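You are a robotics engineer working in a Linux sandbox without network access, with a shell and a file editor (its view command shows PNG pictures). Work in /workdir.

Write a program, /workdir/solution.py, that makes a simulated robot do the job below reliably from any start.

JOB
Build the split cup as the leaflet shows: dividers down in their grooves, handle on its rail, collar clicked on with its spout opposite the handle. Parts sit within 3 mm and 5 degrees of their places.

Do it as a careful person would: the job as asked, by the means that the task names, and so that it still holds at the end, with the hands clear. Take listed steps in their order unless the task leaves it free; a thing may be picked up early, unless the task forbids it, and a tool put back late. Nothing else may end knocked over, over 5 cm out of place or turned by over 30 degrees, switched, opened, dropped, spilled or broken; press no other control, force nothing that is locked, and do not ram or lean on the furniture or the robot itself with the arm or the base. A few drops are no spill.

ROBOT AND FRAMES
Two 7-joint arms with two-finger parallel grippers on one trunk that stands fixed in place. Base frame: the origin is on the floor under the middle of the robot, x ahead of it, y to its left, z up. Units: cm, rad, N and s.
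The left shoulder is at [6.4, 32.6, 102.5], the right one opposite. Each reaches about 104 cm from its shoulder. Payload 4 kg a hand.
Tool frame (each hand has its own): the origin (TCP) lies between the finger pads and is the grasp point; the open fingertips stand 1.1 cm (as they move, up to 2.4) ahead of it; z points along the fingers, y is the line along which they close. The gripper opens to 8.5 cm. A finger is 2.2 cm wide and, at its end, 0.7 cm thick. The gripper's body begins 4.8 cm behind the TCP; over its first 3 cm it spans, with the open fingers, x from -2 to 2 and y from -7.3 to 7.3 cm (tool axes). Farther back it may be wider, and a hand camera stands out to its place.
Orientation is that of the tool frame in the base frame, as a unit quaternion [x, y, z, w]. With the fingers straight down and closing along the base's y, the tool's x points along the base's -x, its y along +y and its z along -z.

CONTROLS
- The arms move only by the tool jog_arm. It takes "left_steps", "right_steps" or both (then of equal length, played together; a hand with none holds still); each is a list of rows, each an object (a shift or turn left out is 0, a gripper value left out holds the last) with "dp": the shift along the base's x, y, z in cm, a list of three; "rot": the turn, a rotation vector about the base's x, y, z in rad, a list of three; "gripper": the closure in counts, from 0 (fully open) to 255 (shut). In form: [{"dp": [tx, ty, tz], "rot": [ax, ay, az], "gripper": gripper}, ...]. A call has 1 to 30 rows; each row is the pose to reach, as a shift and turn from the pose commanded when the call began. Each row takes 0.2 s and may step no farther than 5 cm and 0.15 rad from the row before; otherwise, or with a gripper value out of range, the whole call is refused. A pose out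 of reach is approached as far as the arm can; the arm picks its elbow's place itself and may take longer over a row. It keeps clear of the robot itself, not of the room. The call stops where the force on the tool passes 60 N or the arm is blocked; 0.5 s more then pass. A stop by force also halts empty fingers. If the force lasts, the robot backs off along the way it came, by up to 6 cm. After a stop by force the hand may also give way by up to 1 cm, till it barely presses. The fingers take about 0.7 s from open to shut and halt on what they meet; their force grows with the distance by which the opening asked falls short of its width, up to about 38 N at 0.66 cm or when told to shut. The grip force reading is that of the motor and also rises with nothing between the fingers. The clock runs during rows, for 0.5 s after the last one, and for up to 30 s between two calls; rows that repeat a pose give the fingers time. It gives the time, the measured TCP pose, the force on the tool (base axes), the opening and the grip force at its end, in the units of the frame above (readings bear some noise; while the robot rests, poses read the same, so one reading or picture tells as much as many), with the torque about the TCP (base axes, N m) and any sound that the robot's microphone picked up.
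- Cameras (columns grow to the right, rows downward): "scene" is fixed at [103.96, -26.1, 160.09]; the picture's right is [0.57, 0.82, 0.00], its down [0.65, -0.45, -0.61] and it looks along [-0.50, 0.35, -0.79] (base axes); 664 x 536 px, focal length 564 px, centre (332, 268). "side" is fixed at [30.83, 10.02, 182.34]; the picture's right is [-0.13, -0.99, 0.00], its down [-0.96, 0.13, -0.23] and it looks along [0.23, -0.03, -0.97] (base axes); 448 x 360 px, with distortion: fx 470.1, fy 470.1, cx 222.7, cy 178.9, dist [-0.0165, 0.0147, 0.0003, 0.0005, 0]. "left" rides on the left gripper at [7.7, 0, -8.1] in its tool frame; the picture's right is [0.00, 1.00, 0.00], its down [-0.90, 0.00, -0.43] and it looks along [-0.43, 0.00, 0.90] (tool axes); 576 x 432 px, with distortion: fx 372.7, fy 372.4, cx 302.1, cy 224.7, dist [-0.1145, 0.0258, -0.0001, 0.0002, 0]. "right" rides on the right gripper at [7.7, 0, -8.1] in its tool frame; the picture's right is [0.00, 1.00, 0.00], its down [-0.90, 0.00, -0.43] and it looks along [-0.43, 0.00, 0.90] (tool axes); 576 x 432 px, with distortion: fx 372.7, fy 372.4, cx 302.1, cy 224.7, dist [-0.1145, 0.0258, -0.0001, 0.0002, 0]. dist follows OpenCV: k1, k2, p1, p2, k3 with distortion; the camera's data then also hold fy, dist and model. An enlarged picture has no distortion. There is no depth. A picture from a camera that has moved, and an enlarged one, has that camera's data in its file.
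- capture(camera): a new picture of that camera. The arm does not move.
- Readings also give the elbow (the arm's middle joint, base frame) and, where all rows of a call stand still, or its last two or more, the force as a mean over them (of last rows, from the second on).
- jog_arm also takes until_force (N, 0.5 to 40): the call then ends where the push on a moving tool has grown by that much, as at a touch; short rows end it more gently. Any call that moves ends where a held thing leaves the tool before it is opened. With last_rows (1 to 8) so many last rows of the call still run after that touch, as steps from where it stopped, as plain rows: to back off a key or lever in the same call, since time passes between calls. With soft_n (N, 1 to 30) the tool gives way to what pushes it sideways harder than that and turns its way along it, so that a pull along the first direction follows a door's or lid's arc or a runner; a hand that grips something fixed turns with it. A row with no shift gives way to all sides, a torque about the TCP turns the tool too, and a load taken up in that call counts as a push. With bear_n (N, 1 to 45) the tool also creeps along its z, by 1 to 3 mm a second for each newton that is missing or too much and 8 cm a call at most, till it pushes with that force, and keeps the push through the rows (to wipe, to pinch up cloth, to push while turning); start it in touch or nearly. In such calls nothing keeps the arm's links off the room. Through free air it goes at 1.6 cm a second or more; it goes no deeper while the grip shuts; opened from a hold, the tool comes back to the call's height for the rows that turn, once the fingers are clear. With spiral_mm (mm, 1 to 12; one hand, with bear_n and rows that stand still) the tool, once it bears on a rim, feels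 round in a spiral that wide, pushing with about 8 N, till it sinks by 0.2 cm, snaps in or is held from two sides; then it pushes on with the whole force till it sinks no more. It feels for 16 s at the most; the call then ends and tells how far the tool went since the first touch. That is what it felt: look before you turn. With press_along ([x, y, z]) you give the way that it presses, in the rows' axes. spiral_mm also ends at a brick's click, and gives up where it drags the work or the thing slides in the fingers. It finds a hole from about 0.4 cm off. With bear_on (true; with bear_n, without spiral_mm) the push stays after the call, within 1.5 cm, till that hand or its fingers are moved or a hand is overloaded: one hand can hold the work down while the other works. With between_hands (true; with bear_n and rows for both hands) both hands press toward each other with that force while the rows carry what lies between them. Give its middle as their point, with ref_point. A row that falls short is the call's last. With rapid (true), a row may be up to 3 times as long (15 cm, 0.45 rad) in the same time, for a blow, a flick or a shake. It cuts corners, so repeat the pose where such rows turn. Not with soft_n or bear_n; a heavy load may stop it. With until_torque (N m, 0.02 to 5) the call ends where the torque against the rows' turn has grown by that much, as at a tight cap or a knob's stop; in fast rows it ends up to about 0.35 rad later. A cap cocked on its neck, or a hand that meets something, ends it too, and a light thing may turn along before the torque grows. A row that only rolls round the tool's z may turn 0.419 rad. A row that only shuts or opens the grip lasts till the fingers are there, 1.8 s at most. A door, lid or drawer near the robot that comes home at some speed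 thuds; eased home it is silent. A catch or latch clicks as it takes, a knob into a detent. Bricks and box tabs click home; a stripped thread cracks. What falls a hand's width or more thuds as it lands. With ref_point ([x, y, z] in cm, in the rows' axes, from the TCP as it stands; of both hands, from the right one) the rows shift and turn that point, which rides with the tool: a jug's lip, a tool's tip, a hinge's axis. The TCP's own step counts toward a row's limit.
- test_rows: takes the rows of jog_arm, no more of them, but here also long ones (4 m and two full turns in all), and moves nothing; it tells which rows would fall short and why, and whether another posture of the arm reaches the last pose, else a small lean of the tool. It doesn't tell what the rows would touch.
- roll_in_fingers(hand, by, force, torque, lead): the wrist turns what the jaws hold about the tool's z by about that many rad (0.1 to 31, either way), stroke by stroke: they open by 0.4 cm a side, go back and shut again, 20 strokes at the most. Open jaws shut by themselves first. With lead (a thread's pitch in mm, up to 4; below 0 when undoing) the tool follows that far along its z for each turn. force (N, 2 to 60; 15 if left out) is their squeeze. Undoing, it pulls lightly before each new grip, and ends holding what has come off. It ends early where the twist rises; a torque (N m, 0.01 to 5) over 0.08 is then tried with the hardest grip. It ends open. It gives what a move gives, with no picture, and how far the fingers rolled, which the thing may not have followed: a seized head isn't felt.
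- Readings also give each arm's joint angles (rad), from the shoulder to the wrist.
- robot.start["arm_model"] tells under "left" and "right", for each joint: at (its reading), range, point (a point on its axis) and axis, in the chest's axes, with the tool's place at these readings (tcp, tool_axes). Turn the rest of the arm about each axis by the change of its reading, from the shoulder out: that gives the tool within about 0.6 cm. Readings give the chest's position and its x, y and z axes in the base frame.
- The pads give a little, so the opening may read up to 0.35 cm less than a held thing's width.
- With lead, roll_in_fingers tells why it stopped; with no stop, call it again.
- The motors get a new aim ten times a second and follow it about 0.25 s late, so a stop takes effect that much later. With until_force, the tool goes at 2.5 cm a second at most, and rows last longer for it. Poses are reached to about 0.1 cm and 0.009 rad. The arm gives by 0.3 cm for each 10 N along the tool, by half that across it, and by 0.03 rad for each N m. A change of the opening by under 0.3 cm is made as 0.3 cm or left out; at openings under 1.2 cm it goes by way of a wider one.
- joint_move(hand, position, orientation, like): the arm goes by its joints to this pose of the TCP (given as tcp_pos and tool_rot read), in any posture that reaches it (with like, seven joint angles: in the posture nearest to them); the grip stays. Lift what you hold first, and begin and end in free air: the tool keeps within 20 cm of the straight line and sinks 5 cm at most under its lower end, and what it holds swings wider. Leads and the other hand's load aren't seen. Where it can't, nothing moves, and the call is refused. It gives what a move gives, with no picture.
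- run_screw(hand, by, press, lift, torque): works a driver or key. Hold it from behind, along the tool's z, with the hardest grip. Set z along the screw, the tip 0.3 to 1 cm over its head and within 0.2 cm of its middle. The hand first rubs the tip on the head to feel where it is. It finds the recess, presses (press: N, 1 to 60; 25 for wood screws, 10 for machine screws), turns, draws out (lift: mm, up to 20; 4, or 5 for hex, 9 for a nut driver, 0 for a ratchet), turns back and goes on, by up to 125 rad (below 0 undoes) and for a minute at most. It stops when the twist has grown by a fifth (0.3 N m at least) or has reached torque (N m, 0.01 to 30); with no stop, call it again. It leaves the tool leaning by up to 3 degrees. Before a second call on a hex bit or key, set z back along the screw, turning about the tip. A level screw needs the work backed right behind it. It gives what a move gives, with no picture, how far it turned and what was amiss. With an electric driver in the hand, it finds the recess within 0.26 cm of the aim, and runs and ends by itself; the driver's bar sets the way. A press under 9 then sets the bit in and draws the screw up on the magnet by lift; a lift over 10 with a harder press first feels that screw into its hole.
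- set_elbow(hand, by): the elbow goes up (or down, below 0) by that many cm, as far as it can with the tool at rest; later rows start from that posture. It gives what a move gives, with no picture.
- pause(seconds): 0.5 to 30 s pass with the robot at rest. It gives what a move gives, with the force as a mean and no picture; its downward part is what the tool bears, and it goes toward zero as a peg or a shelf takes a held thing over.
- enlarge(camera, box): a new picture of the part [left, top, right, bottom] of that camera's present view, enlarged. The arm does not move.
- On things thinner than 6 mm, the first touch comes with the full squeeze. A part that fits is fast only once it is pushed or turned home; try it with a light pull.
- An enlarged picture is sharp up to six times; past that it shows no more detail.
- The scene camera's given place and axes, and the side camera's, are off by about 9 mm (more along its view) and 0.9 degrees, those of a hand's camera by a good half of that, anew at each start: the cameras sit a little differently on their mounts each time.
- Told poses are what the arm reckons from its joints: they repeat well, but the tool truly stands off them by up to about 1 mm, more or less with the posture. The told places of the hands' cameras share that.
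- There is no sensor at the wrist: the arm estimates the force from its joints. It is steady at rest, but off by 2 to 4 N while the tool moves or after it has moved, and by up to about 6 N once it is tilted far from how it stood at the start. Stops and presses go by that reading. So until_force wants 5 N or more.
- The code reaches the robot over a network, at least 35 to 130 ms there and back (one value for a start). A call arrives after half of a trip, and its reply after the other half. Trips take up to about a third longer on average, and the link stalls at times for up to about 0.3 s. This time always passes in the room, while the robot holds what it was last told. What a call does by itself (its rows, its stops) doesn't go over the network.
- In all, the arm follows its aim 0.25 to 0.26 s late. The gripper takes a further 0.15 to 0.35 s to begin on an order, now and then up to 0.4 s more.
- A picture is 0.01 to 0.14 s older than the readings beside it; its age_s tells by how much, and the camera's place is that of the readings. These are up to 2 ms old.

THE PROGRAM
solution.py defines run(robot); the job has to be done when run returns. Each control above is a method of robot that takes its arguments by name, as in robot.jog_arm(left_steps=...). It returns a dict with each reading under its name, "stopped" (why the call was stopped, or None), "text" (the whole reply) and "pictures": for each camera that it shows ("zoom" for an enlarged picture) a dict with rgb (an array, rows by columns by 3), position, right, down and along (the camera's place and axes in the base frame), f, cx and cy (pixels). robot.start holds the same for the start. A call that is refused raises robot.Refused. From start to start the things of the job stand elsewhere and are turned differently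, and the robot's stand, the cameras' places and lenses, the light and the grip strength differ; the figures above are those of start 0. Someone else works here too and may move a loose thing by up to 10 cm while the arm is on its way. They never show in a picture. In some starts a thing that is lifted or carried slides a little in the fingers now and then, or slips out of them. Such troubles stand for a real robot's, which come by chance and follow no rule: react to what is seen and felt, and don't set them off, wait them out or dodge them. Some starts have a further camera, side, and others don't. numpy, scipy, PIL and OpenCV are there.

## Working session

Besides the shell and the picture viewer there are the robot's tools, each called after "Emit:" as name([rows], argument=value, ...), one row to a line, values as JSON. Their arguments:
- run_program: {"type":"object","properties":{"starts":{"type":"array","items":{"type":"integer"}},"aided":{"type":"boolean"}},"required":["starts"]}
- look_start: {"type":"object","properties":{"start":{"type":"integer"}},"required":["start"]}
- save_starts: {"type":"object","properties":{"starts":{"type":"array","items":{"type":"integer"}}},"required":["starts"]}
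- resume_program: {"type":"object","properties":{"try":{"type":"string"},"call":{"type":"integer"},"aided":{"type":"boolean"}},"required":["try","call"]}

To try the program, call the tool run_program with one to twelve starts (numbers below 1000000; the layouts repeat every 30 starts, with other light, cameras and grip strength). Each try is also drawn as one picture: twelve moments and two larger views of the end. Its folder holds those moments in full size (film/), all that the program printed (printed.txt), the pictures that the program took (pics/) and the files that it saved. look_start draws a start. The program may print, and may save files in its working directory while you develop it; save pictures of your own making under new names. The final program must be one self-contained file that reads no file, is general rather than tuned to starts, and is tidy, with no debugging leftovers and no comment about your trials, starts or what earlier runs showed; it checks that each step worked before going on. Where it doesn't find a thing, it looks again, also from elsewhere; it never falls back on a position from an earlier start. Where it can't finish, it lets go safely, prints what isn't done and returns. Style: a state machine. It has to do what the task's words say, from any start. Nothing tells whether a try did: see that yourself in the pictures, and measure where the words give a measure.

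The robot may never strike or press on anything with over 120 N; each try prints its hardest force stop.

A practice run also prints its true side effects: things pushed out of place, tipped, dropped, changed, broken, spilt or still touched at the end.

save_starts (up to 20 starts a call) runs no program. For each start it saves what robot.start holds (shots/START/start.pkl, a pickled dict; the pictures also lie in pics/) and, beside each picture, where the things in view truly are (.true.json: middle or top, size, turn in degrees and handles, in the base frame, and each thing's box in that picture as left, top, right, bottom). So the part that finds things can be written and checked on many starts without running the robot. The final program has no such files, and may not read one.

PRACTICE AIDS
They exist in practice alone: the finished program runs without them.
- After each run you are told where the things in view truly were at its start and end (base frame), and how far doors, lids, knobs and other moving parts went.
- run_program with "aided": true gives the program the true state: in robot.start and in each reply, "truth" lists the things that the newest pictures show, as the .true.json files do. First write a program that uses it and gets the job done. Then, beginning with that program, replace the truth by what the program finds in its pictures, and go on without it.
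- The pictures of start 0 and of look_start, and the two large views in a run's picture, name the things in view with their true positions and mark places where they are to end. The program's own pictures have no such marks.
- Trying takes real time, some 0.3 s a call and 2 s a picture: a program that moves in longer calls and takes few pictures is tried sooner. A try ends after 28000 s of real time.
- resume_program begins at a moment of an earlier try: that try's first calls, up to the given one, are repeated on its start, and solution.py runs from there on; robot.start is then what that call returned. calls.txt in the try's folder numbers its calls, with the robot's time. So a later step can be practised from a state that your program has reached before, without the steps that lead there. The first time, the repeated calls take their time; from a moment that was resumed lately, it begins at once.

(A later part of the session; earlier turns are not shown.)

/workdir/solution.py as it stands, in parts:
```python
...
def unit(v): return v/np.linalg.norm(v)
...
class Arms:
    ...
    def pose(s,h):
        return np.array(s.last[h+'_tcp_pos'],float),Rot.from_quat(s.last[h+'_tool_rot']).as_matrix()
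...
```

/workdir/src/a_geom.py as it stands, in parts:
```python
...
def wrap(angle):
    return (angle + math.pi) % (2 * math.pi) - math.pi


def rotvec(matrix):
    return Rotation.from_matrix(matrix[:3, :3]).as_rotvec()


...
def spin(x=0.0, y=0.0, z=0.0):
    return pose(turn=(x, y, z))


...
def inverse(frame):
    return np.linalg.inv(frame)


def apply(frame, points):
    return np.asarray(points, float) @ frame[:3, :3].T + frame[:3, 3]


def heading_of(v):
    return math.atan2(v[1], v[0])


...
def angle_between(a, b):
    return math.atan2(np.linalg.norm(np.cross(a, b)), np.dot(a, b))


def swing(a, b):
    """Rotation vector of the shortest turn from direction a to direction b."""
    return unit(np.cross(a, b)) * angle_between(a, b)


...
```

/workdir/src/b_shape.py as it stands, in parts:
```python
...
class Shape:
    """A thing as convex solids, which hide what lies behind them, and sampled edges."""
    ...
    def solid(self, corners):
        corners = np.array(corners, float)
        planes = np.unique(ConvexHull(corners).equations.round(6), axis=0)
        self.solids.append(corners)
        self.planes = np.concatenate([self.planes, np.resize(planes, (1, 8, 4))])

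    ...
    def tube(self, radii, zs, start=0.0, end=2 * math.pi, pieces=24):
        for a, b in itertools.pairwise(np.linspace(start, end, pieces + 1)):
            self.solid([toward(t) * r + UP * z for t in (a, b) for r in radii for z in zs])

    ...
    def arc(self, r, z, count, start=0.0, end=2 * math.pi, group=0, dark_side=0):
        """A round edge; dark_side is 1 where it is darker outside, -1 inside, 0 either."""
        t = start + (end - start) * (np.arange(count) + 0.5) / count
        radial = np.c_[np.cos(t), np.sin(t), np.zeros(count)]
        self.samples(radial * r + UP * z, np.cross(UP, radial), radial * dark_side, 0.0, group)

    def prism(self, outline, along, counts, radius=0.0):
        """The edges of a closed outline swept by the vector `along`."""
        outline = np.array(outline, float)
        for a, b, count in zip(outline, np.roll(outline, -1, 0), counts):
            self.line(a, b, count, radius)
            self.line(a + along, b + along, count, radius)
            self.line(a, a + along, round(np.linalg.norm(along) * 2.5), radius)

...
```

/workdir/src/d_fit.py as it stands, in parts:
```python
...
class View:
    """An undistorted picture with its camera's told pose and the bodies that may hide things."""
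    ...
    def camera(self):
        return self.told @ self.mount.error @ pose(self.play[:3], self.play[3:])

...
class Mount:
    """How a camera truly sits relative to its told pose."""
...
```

View /tmp/m.png

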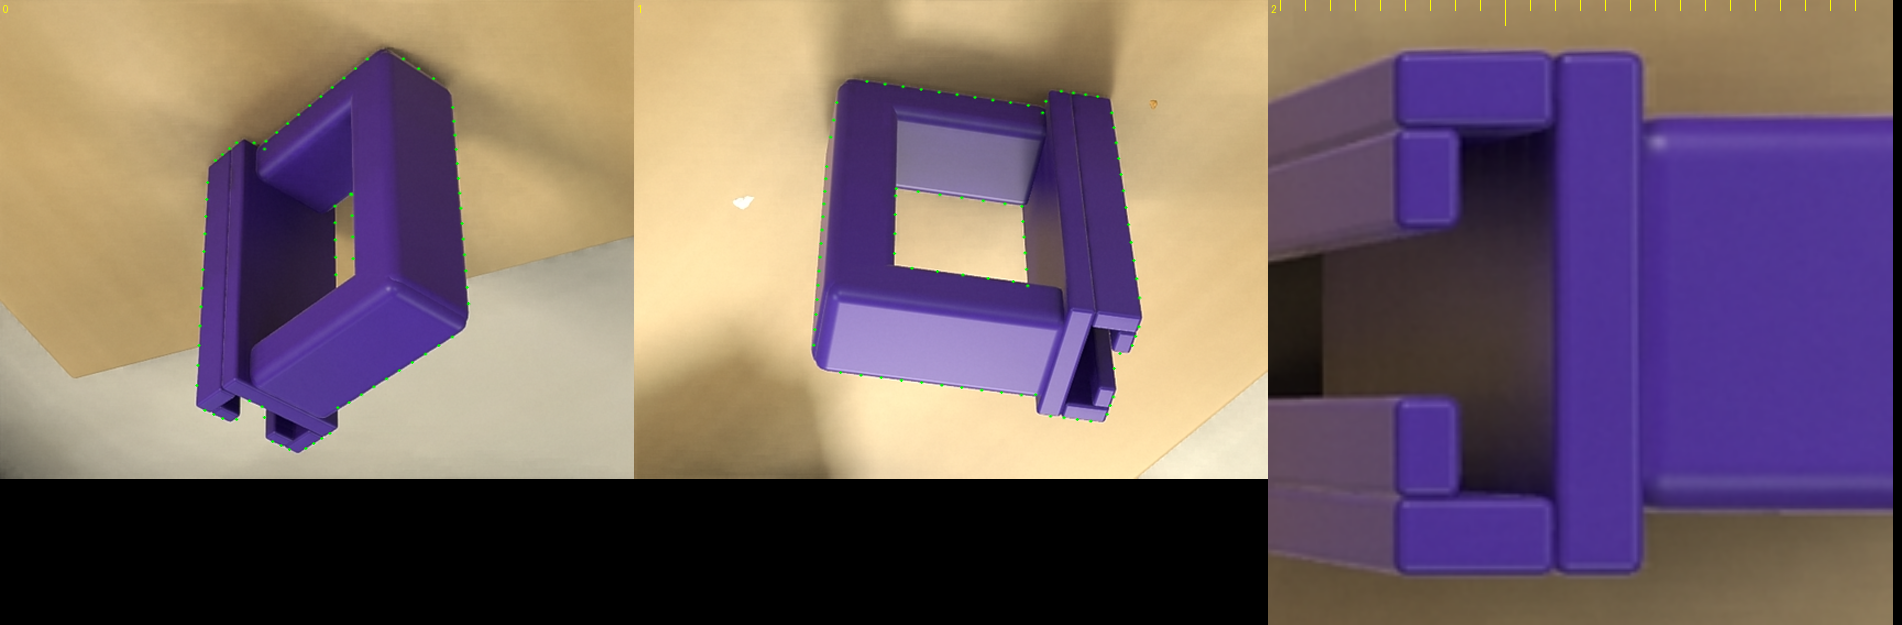

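```bash
cd /workdir; df -h . | tail -1; cat >> src/b_shape.py <<'E'
E
python3 - <<'E'
p='/workdir/src/b_shape.py'; s=open(p).read().rstrip()+'''

    def distance(self, points):
        """Distance of each point from the nearest solid (a lower bound; negative inside)."""
        normals, offsets = self.planes[..., :3].reshape(-1, 3), self.planes[..., 3].ravel()
        return (points @ normals.T + offsets).reshape(len(points), -1, 8).max(2).min(1)

    def corners(self):
        return np.concatenate(self.solids)


'''
open(p,'w').write(s)
E
cat > src/c_parts.py <<'E'
# The cup's origin is the middle of its foot; its x points at the rail. Lengths are in cm.
CUP_INNER, CUP_OUTER, CUP_HEIGHT, CUP_FLOOR = 4.15, 4.44, 8.5, 0.3
GROOVES = {"teal": 0.89, "pink": 2.575}
RAIL_X, RAIL_FOOT, RAIL_TOP = 5.0, 1.5, 6.55
RIM, OUTER_RIM, RIBS, RAIL = range(4)
DIVIDER_HEIGHT, DIVIDER_SHOULDER, DIVIDER_HALF, TAB_HALF = 10.55, 7.86, 0.11, 1.29
DIVIDER_WIDTHS = {"teal": 7.93, "pink": 6.15}
HANDLE_HEIGHT = 5.0
COLLAR_SKIRT, COLLAR_HEIGHT, COLLAR_WALL = 1.11, 2.52, 4.31
RING, SPOUT = range(2)
CHANNELS = {"teal": (-1, 0, 1), "pink": (1, -2, 1), "purple": (0, -1, 1)}


def cup_shape():
    shape = Shape()
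    shape.tube((CUP_INNER, CUP_OUTER), (0, CUP_HEIGHT))
    shape.arc(CUP_INNER, CUP_HEIGHT, 90, group=RIM, dark_side=-1)
    shape.arc(CUP_OUTER, CUP_HEIGHT, 60, group=OUTER_RIM, dark_side=1)
    for mirror in itertools.product((1, -1), (1, -1), (1,)):
        m = np.array(mirror)
        for (groove, end), side in itertools.product(zip(GROOVES.values(), (3.46, 2.57)), (1, -1)):
            near, far = groove + side * 0.145, groove + side * 0.355
            wall = math.sqrt(CUP_INNER ** 2 - far ** 2)
            section = ((near, CUP_FLOOR), (far, CUP_FLOOR), (near, 7.7), (far, 8.27))
            shape.solid([m * (x, y, z) for x in (end, wall) for y, z in section])
            shape.line(m * (end, near, 3), m * (end, near, 7.7), 6, group=RIBS)
            shape.line(m * (end, far, 3), m * (end, far, 8.2), 6, group=RIBS)
    shape.box((4.85, 5.15), (-0.7, 0.7), (RAIL_FOOT, 6.3))
    shape.box((4.4, 4.85), (-0.25, 0.25), (RAIL_FOOT, 6.3))
    shape.box((4.4, 5.58), (-1.03, 1.03), (1.0, RAIL_FOOT))
    for side in (-1, 1):
        for x in (4.85, 5.15):
            shape.line((x, 0.7 * side, RAIL_FOOT), (x, 0.7 * side, 6.3), 16, group=RAIL)
        shape.line((4.5, 1.03 * side, RAIL_FOOT), (5.58, 1.03 * side, RAIL_FOOT), 4, group=RAIL)
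    shape.line((5.58, -1.03, 1.0), (5.58, 1.03, 1.0), 7, group=RAIL)
    return shape


def divider_shape(colour):
    """Origin at the middle of the lower edge, x along the width."""
    shape = Shape(CHANNELS[colour], outline_only=True)
    w, t, tab = DIVIDER_WIDTHS[colour] / 2, DIVIDER_HALF, TAB_HALF
    low, top = DIVIDER_SHOULDER, DIVIDER_HEIGHT
    shape.box((-w, w), (-t, t), (0, low))
    shape.box((-tab, tab), (-t, t), (low, top))
    for y in (-t, t):
        for k in (1, -1):
            shape.line((k * w, y, 0.3), (k * w, y, low), 18)
            shape.line((k * w, y, low), (k * tab, y, low), 7)
            shape.line((k * tab, y, low), (k * tab, y, top - 0.3), 6)
        shape.line((0.2 - w, y, 0), (w - 0.2, y, 0), 14)
        shape.line((0.3 - tab, y, top), (tab - 0.3, y, top), 6)
    return shape


def handle_shape():
    """Origin at the lower end of the slot, x toward the loop."""
    shape = Shape(CHANNELS["purple"], outline_only=True)
    height, rounding = (0, HANDLE_HEIGHT), 0.12
    for k in (1, -1):
        shape.box((-0.45, 0.2), (0.74 * k, 1.035 * k), height)
        shape.box((-0.45, -0.2), (0.33 * k, 0.74 * k), height)
    shape.box((0.2, 0.52), (-1.035, 1.035), height)
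    half = [(-0.2, 0.33), (-0.45, 0.33), (-0.45, 1.035), (0.52, 1.035)]
    outline = [(x, y, 0) for x, y in half] + [(x, -y, 0) for x, y in half[::-1]]
    shape.prism(outline, UP * HANDLE_HEIGHT, (0, 3, 4, 8, 4, 3, 0, 0))
    loop = ((0.52, 0.18), (3.63, 0.18), (3.63, 4.82), (0.52, 4.82),
            (0.52, 4.38), (2.97, 4.38), (2.97, 0.62), (0.52, 0.62))
    for xs, zs in (((0.52, 3.63), (0.18, 0.62)), ((0.52, 3.63), (4.38, 4.82)),
                   ((2.97, 3.63), (0.18, 4.82))):
        shape.box(xs, (-0.675, 0.675), zs)
    shape.prism([(x, -0.675, z) for x, z in loop], np.array([0, 1.35, 0]),
                (10, 14, 10, 0, 6, 8, 6, 0), rounding)
    return shape


def collar_shape():
    """Origin in the middle of the skirt's lower end, x toward the spout."""
    shape = Shape((1, 0, 0))
    inner, outer, skirt, top = 4.145, 4.47, COLLAR_SKIRT, COLLAR_HEIGHT
    gap = (0.62, 2 * math.pi - 0.62)
    shape.tube((4.58, 4.95), (0, skirt))
    shape.tube((inner, outer), (skirt, top), *gap, 20)
    shape.tube((inner, outer), (skirt, 1.3), -gap[0], gap[0], 4)
    shape.solid([(inner, y, z) for y in (-2.2, 2.2) for z in (0.95, 1.3)]
                + [(6.89, y, z) for y in (-0.76, 0.76) for z in (2.0, 2.17)])
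    for k in (1, -1):
        shape.solid([(4.1, k * y, z) for y in (2.27, 2.67) for z in (skirt, top)]
                    + [(6.89, k * y, z) for y in (0.6, 0.76) for z in (2.07, top)])
        shape.line((4.1, k * 2.67, top), (6.89, k * 0.76, top), 14, group=SPOUT)
        shape.line((4.1, k * 2.67, skirt), (6.89, k * 0.76, 2.07), 8, group=SPOUT)
    shape.line((6.89, -0.76, 2.07), (6.89, 0.76, 2.07), 5, group=SPOUT)
    shape.arc(inner, top, 60, *gap)
    shape.arc(outer, top, 60, *gap)
    shape.arc(inner, skirt, 50)
    shape.arc(4.95, 0, 60, dark_side=-1)
    shape.arc(4.58, 0, 60, dark_side=1)
    return shape


def fingertip(gap):
    """How far the fingertips stand ahead of the TCP at this opening."""
    return 2.4 - 1.3 * (gap / 8.52) ** 2


def hand_shape(gap):
    """The hand in its tool frame, a little oversize, as it hides things from a camera."""
    shape, tip, half = Shape(), fingertip(gap), gap / 2
    for k in (1, -1):
        shape.box((-1.25, 1.25), (k * max(half - 0.08, 0), k * (half + 0.9)), (tip - 4, tip + 0.15))
        shape.solid([(x, k * y, z) for x in (-1.9, 1.9) for y, z in (
            (half + 0.3, tip - 1.7), (half + 1.8, tip - 1.7), (half + 0.3, -7), (7.5, -5))])
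    shape.box((-4.0, 4.0), (-4.5, 4.5), (-30, -7))
    return shape


def hand_spheres(gap):
    """The hand, its camera and the wrist as rows of x, y, z and radius in the tool frame."""
    tip, half = fingertip(gap), gap / 2
    spheres = [(x, k * (half + 0.37), tip - back, 0.42) for k in (1, -1)
               for x in (-0.75, 0, 0.75) for back in (0.4, 1.1, 1.8, 2.5)]
    for k in (1, -1):
        spheres += [(0, k * (half + 1.1), tip - 3.6, 1.3), (0, k * (half / 2 + 3.2), -4.5, 1.8)]
    spheres += [(0, y, -6.8, 2.0) for y in (-5.3, -2.6, 0, 2.6, 5.3)]
    spheres += [(0, 0, z, 4.7) for z in (-12, -17, -22, -27, -31)]
    spheres += [(8.2, 0, -9.2, 3.1), (5.5, 0, -12, 2.0), (6, 0, -18, 4.5)]
    return np.array(spheres)


E
cat > src/e_arm.py <<'E'
# ---------------------------------------------------------------- the arms

UPPER_ARM, FOREARM, WRIST_TO_TCP = 42.08, 31.44, 30.95
REACH, MOST_BEND, MOST_ROLL = 72.5, 1.95, 2.85
OPEN, SHUT = 8.52, 0.0


class Setback(Exception):
    """A step did not work out; the state machine looks again and tries anew."""


class Link:
    """The robot and its latest readings."""

    def __init__(self, robot):
        self.robot = robot
        self.readings = robot.start

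    def call(self, control, **arguments):
        try:
            reply = getattr(self.robot, control)(**arguments)
        except self.robot.Refused as refusal:
            raise Setback(f"{control} was refused: {refusal}") from refusal
        if "t" in reply:
            self.readings = reply
        return reply


class Arm:
    def __init__(self, link, name):
        self.link, self.name = link, name
        start = link.robot.start
        self.side = 1 if name == "left" else -1
        self.shoulder = np.add(start["chest position"], start["arm_model"][name]["point"][1])
        self.mount = Mount()
        self.lens = start["pictures"][name]
        self.tool_to_camera = inverse(self.frame) @ View(self.lens, self.mount).told
        self.held = None

    def reading(self, key):
        return np.array(self.link.readings[f"{self.name}_{key}"], float)

    @property
    def frame(self):
        return pose(self.reading("tcp_pos"), Rotation.from_quat(self.reading("tool_rot")).as_rotvec())

    @property
    def gap(self):
        return float(self.reading("finger_gap"))

    def bearing(self, point):
        return heading_of(point - self.shoulder)

    def posture(self, frame, elbow=None):
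        """Wrist's distance from the shoulder, its bend and its roll (0 in mid-range) at a pose."""
        wrist = apply(frame, (0, 0, -WRIST_TO_TCP)) - self.shoulder
        stretch, line = np.linalg.norm(wrist), unit(wrist)
        out = UP if elbow is None else elbow - self.shoulder
        along = min((UPPER_ARM ** 2 - FOREARM ** 2 + stretch ** 2) / (2 * stretch), UPPER_ARM - 0.01)
        joint = line * along + unit(out - line * (out @ line)) * math.sqrt(UPPER_ARM ** 2 - along ** 2)
        forearm = unit(wrist - joint) @ frame[:3, :3]
        return stretch, math.acos(forearm[2]), -heading_of(forearm)

    def strain(self, frame):
        """0 for an easy pose, rising to 1 at the arm's limits and beyond 1 past them."""
        stretch, bend, roll = self.posture(frame)
        return max(0.0, 1 + (stretch - REACH) / 4, 1 + (bend - MOST_BEND) / 0.25,
                   1 + (abs(roll) - MOST_ROLL) / 0.4, 1 + (0.1 - bend) / 0.25)

    def path(self, start, target, pace=4.0, other_way=False):
        """Poses, one for each row, that lead straight to the target within the wrist's range."""
        lean = swing(start[:3, 2], target[:3, 2])
        leaned = pose(target[:3, 3], lean) @ pose(turn=rotvec(start))
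        twist = rotvec(inverse(leaned) @ target)[2]
        elbow = self.reading("elbow")
        roll = self.posture(start, elbow)[2]
        if np.allclose(start, self.frame):
            roll = self.side * self.reading("joint angles")[6]
        roll += wrap(self.posture(leaned, elbow)[2] - self.posture(start, elbow)[2]) + twist
        if (abs(roll) > math.pi + (0.3 if abs(twist) < 0.5 else 0)) != other_way:
            twist -= math.copysign(2 * math.pi, roll)
        travel = target[:3, 3] - start[:3, 3]
        turning = math.hypot(twist, np.linalg.norm(lean))
        count = max(1, math.ceil(max(np.linalg.norm(travel) / pace, turning / 0.13)))
        shares = np.arange(1, count + 1) / count
        return [pose(start[:3, 3] + travel * s, lean * s) @ pose(turn=rotvec(start)) @ spin(z=twist * s)
                for s in shares]

    def follow(self, poses, **options):
        """Runs the poses as rows. Returns whether the arm was stopped on the way."""
        base = self.frame
        for first in range(0, len(poses), 20):
            chunk = poses[first:first + 20]
            rows = [{"dp": (p[:3, 3] - base[:3, 3]).tolist(),
                     "rot": rotvec(p @ inverse(base)).tolist()} for p in chunk]
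            reply = self.link.call("jog_arm", **{f"{self.name}_steps": rows}, **options)
            if reply["stopped"] or not self.is_at(chunk[-1]):
                return bool(reply["stopped"])
            base = chunk[-1]
        return False

    def is_at(self, target):
        miss = inverse(target) @ self.frame
        return np.linalg.norm(miss[:3, 3]) < 0.6 and np.linalg.norm(rotvec(miss)) < 0.04

    def move(self, target, pace=4.0):
        stopped = self.follow(self.path(self.frame, target, pace))
        if stopped or not self.is_at(target):
            raise Setback(f"the {self.name} arm did not get to {target[:3, 3].round()}")

    def feel(self, target, force, pace=0.5):
        """Moves until the push has grown by `force`. Returns whether it met something."""
        return self.follow(self.path(self.frame, target, pace), until_force=force)

    def settle(self, target, point=(0, 0, 0), within=0.03):
        """Nudges the tool until this point of its frame lies where the target pose puts it."""
        for _ in range(8):
            frame = self.frame
            miss = apply(target, point) - apply(frame, point)
            askew = np.linalg.norm(rotvec(inverse(frame) @ target))
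            if np.linalg.norm(miss * (1, 1, 0.3)) < within and askew < 0.008:
                return
            self.move(target if askew > 0.006 else pose(miss) @ frame)

    def grip(self, gap):
        counts = 255 if gap <= 0 else round(min(max(255 - 30.5 * gap * (gap < OPEN) - 255 * (gap >= OPEN), 0), 255))
        self.link.call("jog_arm", **{f"{self.name}_steps": [{"gripper": counts}] * 3})

    def box_round(self, points):
        """The part of the camera's view, in its pixels, that holds these points."""
        local = apply(inverse(self.frame @ self.tool_to_camera @ self.mount.error), points)
        flat = np.clip(local[:, :2] / np.maximum(local[:, 2:], 1.0), -1, 1)
        squared = (flat ** 2).sum(1, keepdims=True)
        k1, k2 = self.lens.get("dist", (0, 0))[:2]
        pixels = self.lens["f"] * flat * (1 + k1 * squared + k2 * squared ** 2)
        pixels += (self.lens["cx"], self.lens["cy"])
        full = np.array(self.lens["rgb"].shape[1::-1], float)
        low, high = np.clip(pixels.min(0), 0, full), np.clip(pixels.max(0), 0, full)
        size = full * np.clip(((high - low) / full).max(), 1 / 6, 1)
        corner = np.clip((low + high - size) / 2, 0, full - size)
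        return [int(v) for v in (*corner, *(corner + size))]

    def picture(self, points=None):
        """An enlarged picture of these points, or of the whole view."""
        height, width = self.lens["rgb"].shape[:2]
        box = [0, 0, width, height] if points is None else self.box_round(points)
        return self.link.call("enlarge", camera=self.name, box=box)["pictures"]["zoom"]


E
sed -i 's/        counts = 255 if gap <= 0 else round.*/        counts = round(np.interp(gap, (0, 0.56, 1.85, 5.24, OPEN), (255, 240, 200, 100, 0)))/' src/e_arm.py
cat > dev/tail.py <<'E'


# ======================= development only =======================
import pickle as _pickle, time as _time, traceback as _tb
np.set_printoptions(suppress=True, precision=2, linewidth=170)
def desc(T): return f"{T[:3,3].round(2)} yaw {math.degrees(heading_of(T[:3,0])):.1f} tilt {math.degrees(angle_between(T[:3,2],UP)):.1f}"
def mdesc(T): return f"t {T[:3,3].round(2)} r {np.degrees(rotvec(T)).round(2)}"
class _Rec:
    def __init__(s, robot):
        s.r = robot; s.Refused = robot.Refused; s.start = robot.start; s.log = []; s.n = 0; s.truth = {}; s.pics = 0
        s.see(robot.start)
    def see(s, r):
        for t in r.get('truth') or []:
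            s.truth.setdefault(t['name'], [])
        for n in {t['name'] for t in r.get('truth') or []}: s.truth[n] = [t for t in r['truth'] if t['name'] == n]
    def __getattr__(s, name):
        def f(**kw):
            s.n += 1
            try: r = getattr(s.r, name)(**kw)
            except s.r.Refused as e:
                s.log.append((name, kw, str(e))); raise
            s.see(r)
            s.log.append((name, kw, {**r, 'pictures': {k: {a: b for a, b in v.items() if a != 'rgb'} for k, v in r.get('pictures', {}).items()}}))
            odd = [l for l in r['text'].split('\n') if not l.startswith(('left_', 'right_', 'chest', 't:', 'taken')) and 'joints allow' not in l and 'times; it has' not in l]
            if odd: note('   !', name, [o[:150] for o in odd])
            return r
        return f
_REC = None
def note(*a):
    print(f'[{_REC.n}]' if _REC else '', *a, flush=True)
_run = run
def run(robot):
    global _REC
    _REC = _Rec(robot); t = _time.process_time()
    try: _run(_REC)
    finally:
        print('cpu', round(_time.process_time() - t))
        if not getattr(robot, 'replay', False): _pickle.dump((robot.start, _REC.log), open('rec.pkl', 'wb'))
E
cat > dev/build.sh <<'E'
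#!/bin/bash
# dev/build.sh [extra files]: development build with recorder
cd /workdir; cat src/[a-z]_*.py "$@" dev/tail.py > solution.py; python3 -m py_compile solution.py && rm -rf __pycache__
E
chmod +x dev/build.sh
cat > dev/replay.py <<'E'
"""Replays a recorded try against the present sources (as long as the calls stay the same)."""
import pickle,glob,sys,numpy as np
from PIL import Image
class Refused(Exception): pass
class End(BaseException): pass
class Replay:
    replay=True; Refused=Refused
    def __init__(s,run,stop=None):
        run=glob.glob(f'/workdir/runs/{run}*')[0]
        s.start,s.log=pickle.load(open(run+'/rec.pkl','rb')); s.i=0; s.stop=stop
        n=sum(len(r['pictures']) for _,_,r in s.log if isinstance(r,dict))
        s.files=sorted(glob.glob(run+'/pics/*.png'),key=lambda f:int(f.split('/')[-1].split('_')[0]))[-n:] if n else []; k=0
        for _,_,r in s.log:
            if isinstance(r,dict):
                for p in r['pictures'].values(): p['file']=s.files[k]; k+=1
    def picture(s,n):
        p=list(s.log[n-1][2]['pictures'].values())[0]; return {**p,'rgb':np.array(Image.open(p['file']).convert('RGB'))}
    def readings(s,n):
        return next((r for _,_,r in s.log[:n][::-1] if isinstance(r,dict) and 't' in r),s.start)
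    def __getattr__(s,name):
        def f(**kw):
            if s.i>=len(s.log) or s.i==s.stop: raise End('end')
            n,k,r=s.log[s.i]; s.i+=1
            if n!=name: raise End(f'diverged at call {s.i}: {name} for {n}')
            if isinstance(r,str): raise Refused(r)
            return {**r,'pictures':{c:s.picture(s.i) for c in r['pictures']}}
        return f
def load(*extra):
    G={}
    for f in sorted(glob.glob('/workdir/src/[a-z]_*.py'))+list(extra)+['/workdir/dev/tail.py']: exec(compile(open(f).read(),f,'exec'),G)
    return G
if __name__=='__main__':
    G=load(*sys.argv[3:])
    try: G['run'](Replay(sys.argv[1],int(sys.argv[2]) if len(sys.argv)>2 else None))
    except End as e: print(e)
E
```

```text
/dev/vda        252G  1.6G   80G   2% /
```

```bash
cd /workdir && ls -la . src dev runs && cat src/a_geom.py src/b_shape.py
```

```text
.:
total 40
drwxr-xr-x  8 agent agent 4096 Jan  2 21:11 .
drwxr-xr-x 22 root  root  4096 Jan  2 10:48 ..
drwxr-xr-x  2 agent agent 4096 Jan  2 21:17 dev
drwxr-xr-x  2 agent agent 4096 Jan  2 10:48 pics
drwxr-xr-x  8 agent agent 4096 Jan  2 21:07 runs
drwxr-xr-x 32 agent agent 4096 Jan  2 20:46 shots
-rw-r--r--  1 agent agent 6208 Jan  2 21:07 solution.py
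drwxr-xr-x  2 agent agent 4096 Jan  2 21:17 src
drwxr-xr-x  3 agent agent 4096 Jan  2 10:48 start0

dev:
total 56
drwxr-xr-x 2 agent agent 4096 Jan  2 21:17 .
drwxr-xr-x 8 agent agent 4096 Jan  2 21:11 ..
-rw-r--r-- 1 agent agent 3411 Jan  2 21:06 ba.py
-rw-r--r-- 1 agent agent 3762 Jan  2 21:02 base.py
-rwxr-xr-x 1 agent agent  194 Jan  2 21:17 build.sh
-rw-r--r-- 1 agent agent 2316 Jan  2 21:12 geo_cup.py
-rw-r--r-- 1 agent agent 4229 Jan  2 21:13 geo_parts.py
-rw-r--r-- 1 agent agent  343 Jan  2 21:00 lay.py
-rw-r--r-- 1 agent agent 3780 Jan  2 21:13 lib.py
-rw-r--r-- 1 agent agent  665 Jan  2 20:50 mont.py
-rw-r--r-- 1 agent agent 1746 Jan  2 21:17 replay.py
-rw-r--r-- 1 agent agent  786 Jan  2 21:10 show.py
-rw-r--r-- 1 agent agent 1836 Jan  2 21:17 tail.py

runs:
total 32
drwxr-xr-x 8 agent agent 4096 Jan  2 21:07 .
drwxr-xr-x 8 agent agent 4096 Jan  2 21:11 ..
drwxr-xr-x 4 agent agent 4096 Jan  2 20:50 003_start0
drwxr-xr-x 4 agent agent 4096 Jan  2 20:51 004_start0
drwxr-xr-x 4 agent agent 4096 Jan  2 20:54 005_start1
drwxr-xr-x 3 agent agent 4096 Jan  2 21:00 006_start5
drwxr-xr-x 4 agent agent 4096 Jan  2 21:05 007_start0
drwxr-xr-x 4 agent agent 4096 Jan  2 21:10 008_start27

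src:
total 44
drwxr-xr-x 2 agent agent 4096 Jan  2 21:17 .
drwxr-xr-x 8 agent agent 4096 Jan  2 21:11 ..
-rw-r--r-- 1 agent agent 1631 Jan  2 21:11 a_geom.py
-rw-r--r-- 1 agent agent 3879 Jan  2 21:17 b_shape.py
-rw-r--r-- 1 agent agent 6281 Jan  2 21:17 c_parts.py
-rw-r--r-- 1 agent agent 9813 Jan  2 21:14 d_fit.py
-rw-r--r-- 1 agent agent 6935 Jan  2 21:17 e_arm.py
import itertools
import math

import cv2
import numpy as np
from scipy import ndimage
from scipy.spatial import ConvexHull
from scipy.spatial.transform import Rotation

# ---------------------------------------------------------------- poses

rad = math.radians
UP = np.array([0.0, 0.0, 1.0])


def unit(v):
    return v / max(np.linalg.norm(v), 1e-12)


def wrap(angle):
    return (angle + math.pi) % (2 * math.pi) - math.pi


def rotvec(matrix):
    return Rotation.from_matrix(matrix[:3, :3]).as_rotvec()


def pose(position=(0, 0, 0), turn=(0, 0, 0)):
    """4x4 pose from a position and a rotation vector."""
    result = np.eye(4)
    result[:3, :3] = Rotation.from_rotvec(np.array(turn, float)).as_matrix()
    result[:3, 3] = position
    return result


def spin(x=0.0, y=0.0, z=0.0):
    return pose(turn=(x, y, z))


def shift(x=0.0, y=0.0, z=0.0):
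    return pose((x, y, z))


def inverse(frame):
    return np.linalg.inv(frame)


def apply(frame, points):
    return np.asarray(points, float) @ frame[:3, :3].T + frame[:3, 3]


def heading_of(v):
    return math.atan2(v[1], v[0])


def toward(angle):
    return np.array([math.cos(angle), math.sin(angle), 0.0])


def angle_between(a, b):
    return math.atan2(np.linalg.norm(np.cross(a, b)), np.dot(a, b))


def swing(a, b):
    """Rotation vector of the shortest turn from direction a to direction b."""
    return unit(np.cross(a, b)) * angle_between(a, b)


def tool_down(position, heading, pitch=0.0):
    """Fingers down, the camera facing `heading`; pitch swings the fingers that way."""
    return pose(position, (0, 0, heading)) @ spin(y=math.pi - pitch)


# ---------------------------------------------------------------- shapes

class Shape:
    """A thing as convex solids, which hide what lies behind them, and sampled edges."""

    def __init__(self, channel=(0.33, 0.34, 0.33), outline_only=False):
        self.channel = np.array(channel, np.float32)
        self.outline_only = outline_only
        self.solids = []
        self.planes = np.zeros((0, 8, 4))
        self.points = np.zeros((0, 3))
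        self.tangents = np.zeros((0, 3))
        self.dark_sides = np.zeros((0, 3))
        self.radii = np.zeros(0)
        self.groups = np.zeros(0, int)

    def solid(self, corners):
        corners = np.array(corners, float)
        planes = np.unique(ConvexHull(corners).equations.round(6), axis=0)
        self.solids.append(corners)
        self.planes = np.concatenate([self.planes, np.resize(planes, (1, 8, 4))])

    def box(self, xs, ys, zs):
        self.solid(list(itertools.product(xs, ys, zs)))

    def tube(self, radii, zs, start=0.0, end=2 * math.pi, pieces=24):
        for a, b in itertools.pairwise(np.linspace(start, end, pieces + 1)):
            self.solid([toward(t) * r + UP * z for t in (a, b) for r in radii for z in zs])

    def samples(self, points, tangents, dark_sides, radius, group):
        self.points = np.vstack([self.points, points])
        self.tangents = np.vstack([self.tangents, np.broadcast_to(tangents, points.shape)])
        self.dark_sides = np.vstack([self.dark_sides, np.broadcast_to(dark_sides, points.shape)])
        self.radii = np.r_[self.radii, np.full(len(points), radius)]
        self.groups = np.r_[self.groups, np.full(len(points), group)]

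    def line(self, a, b, count, radius=0.0, group=0, dark_side=(0, 0, 0)):
        """A straight edge; `radius` is that of its rounding, about the line from a to b."""
        a, b = np.array(a, float), np.array(b, float)
        share = (np.arange(count)[:, None] + 1) / (count + 1)
        self.samples(a + (b - a) * share, unit(b - a), dark_side, radius, group)

    def arc(self, r, z, count, start=0.0, end=2 * math.pi, group=0, dark_side=0):
        """A round edge; dark_side is 1 where it is darker outside, -1 inside, 0 either."""
        t = start + (end - start) * (np.arange(count) + 0.5) / count
        radial = np.c_[np.cos(t), np.sin(t), np.zeros(count)]
        self.samples(radial * r + UP * z, np.cross(UP, radial), radial * dark_side, 0.0, group)

    def prism(self, outline, along, counts, radius=0.0):
        """The edges of a closed outline swept by the vector `along`."""
        outline = np.array(outline, float)
        for a, b, count in zip(outline, np.roll(outline, -1, 0), counts):
            self.line(a, b, count, radius)
            self.line(a + along, b + along, count, radius)
            self.line(a, a + along, round(np.linalg.norm(along) * 2.5), radius)

    def crossed(self, eye, points, until):
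        """Whether each ray from eye to its point, up to that share of its length, meets a solid."""
        normals, offsets = self.planes[..., :3].reshape(-1, 3), self.planes[..., 3].ravel()
        start = normals @ eye + offsets
        rate = (points - eye) @ normals.T
        rate[np.abs(rate) < 1e-9] = 1e-9
        cut = -start / rate
        grid = (len(points), len(self.planes), 8)
        enter = np.where(rate < 0, cut, 0.0).reshape(grid).max(2)
        leave = np.where(rate > 0, cut, np.inf).reshape(grid).min(2)
        return (enter < np.minimum(leave, np.reshape(until, (-1, 1)))).any(1)

    def distance(self, points):
        """Distance of each point from the nearest solid (a lower bound; negative inside)."""
        normals, offsets = self.planes[..., :3].reshape(-1, 3), self.planes[..., 3].ravel()
        return (points @ normals.T + offsets).reshape(len(points), -1, 8).max(2).min(1)

    def corners(self):
        return np.concatenate(self.solids)
```

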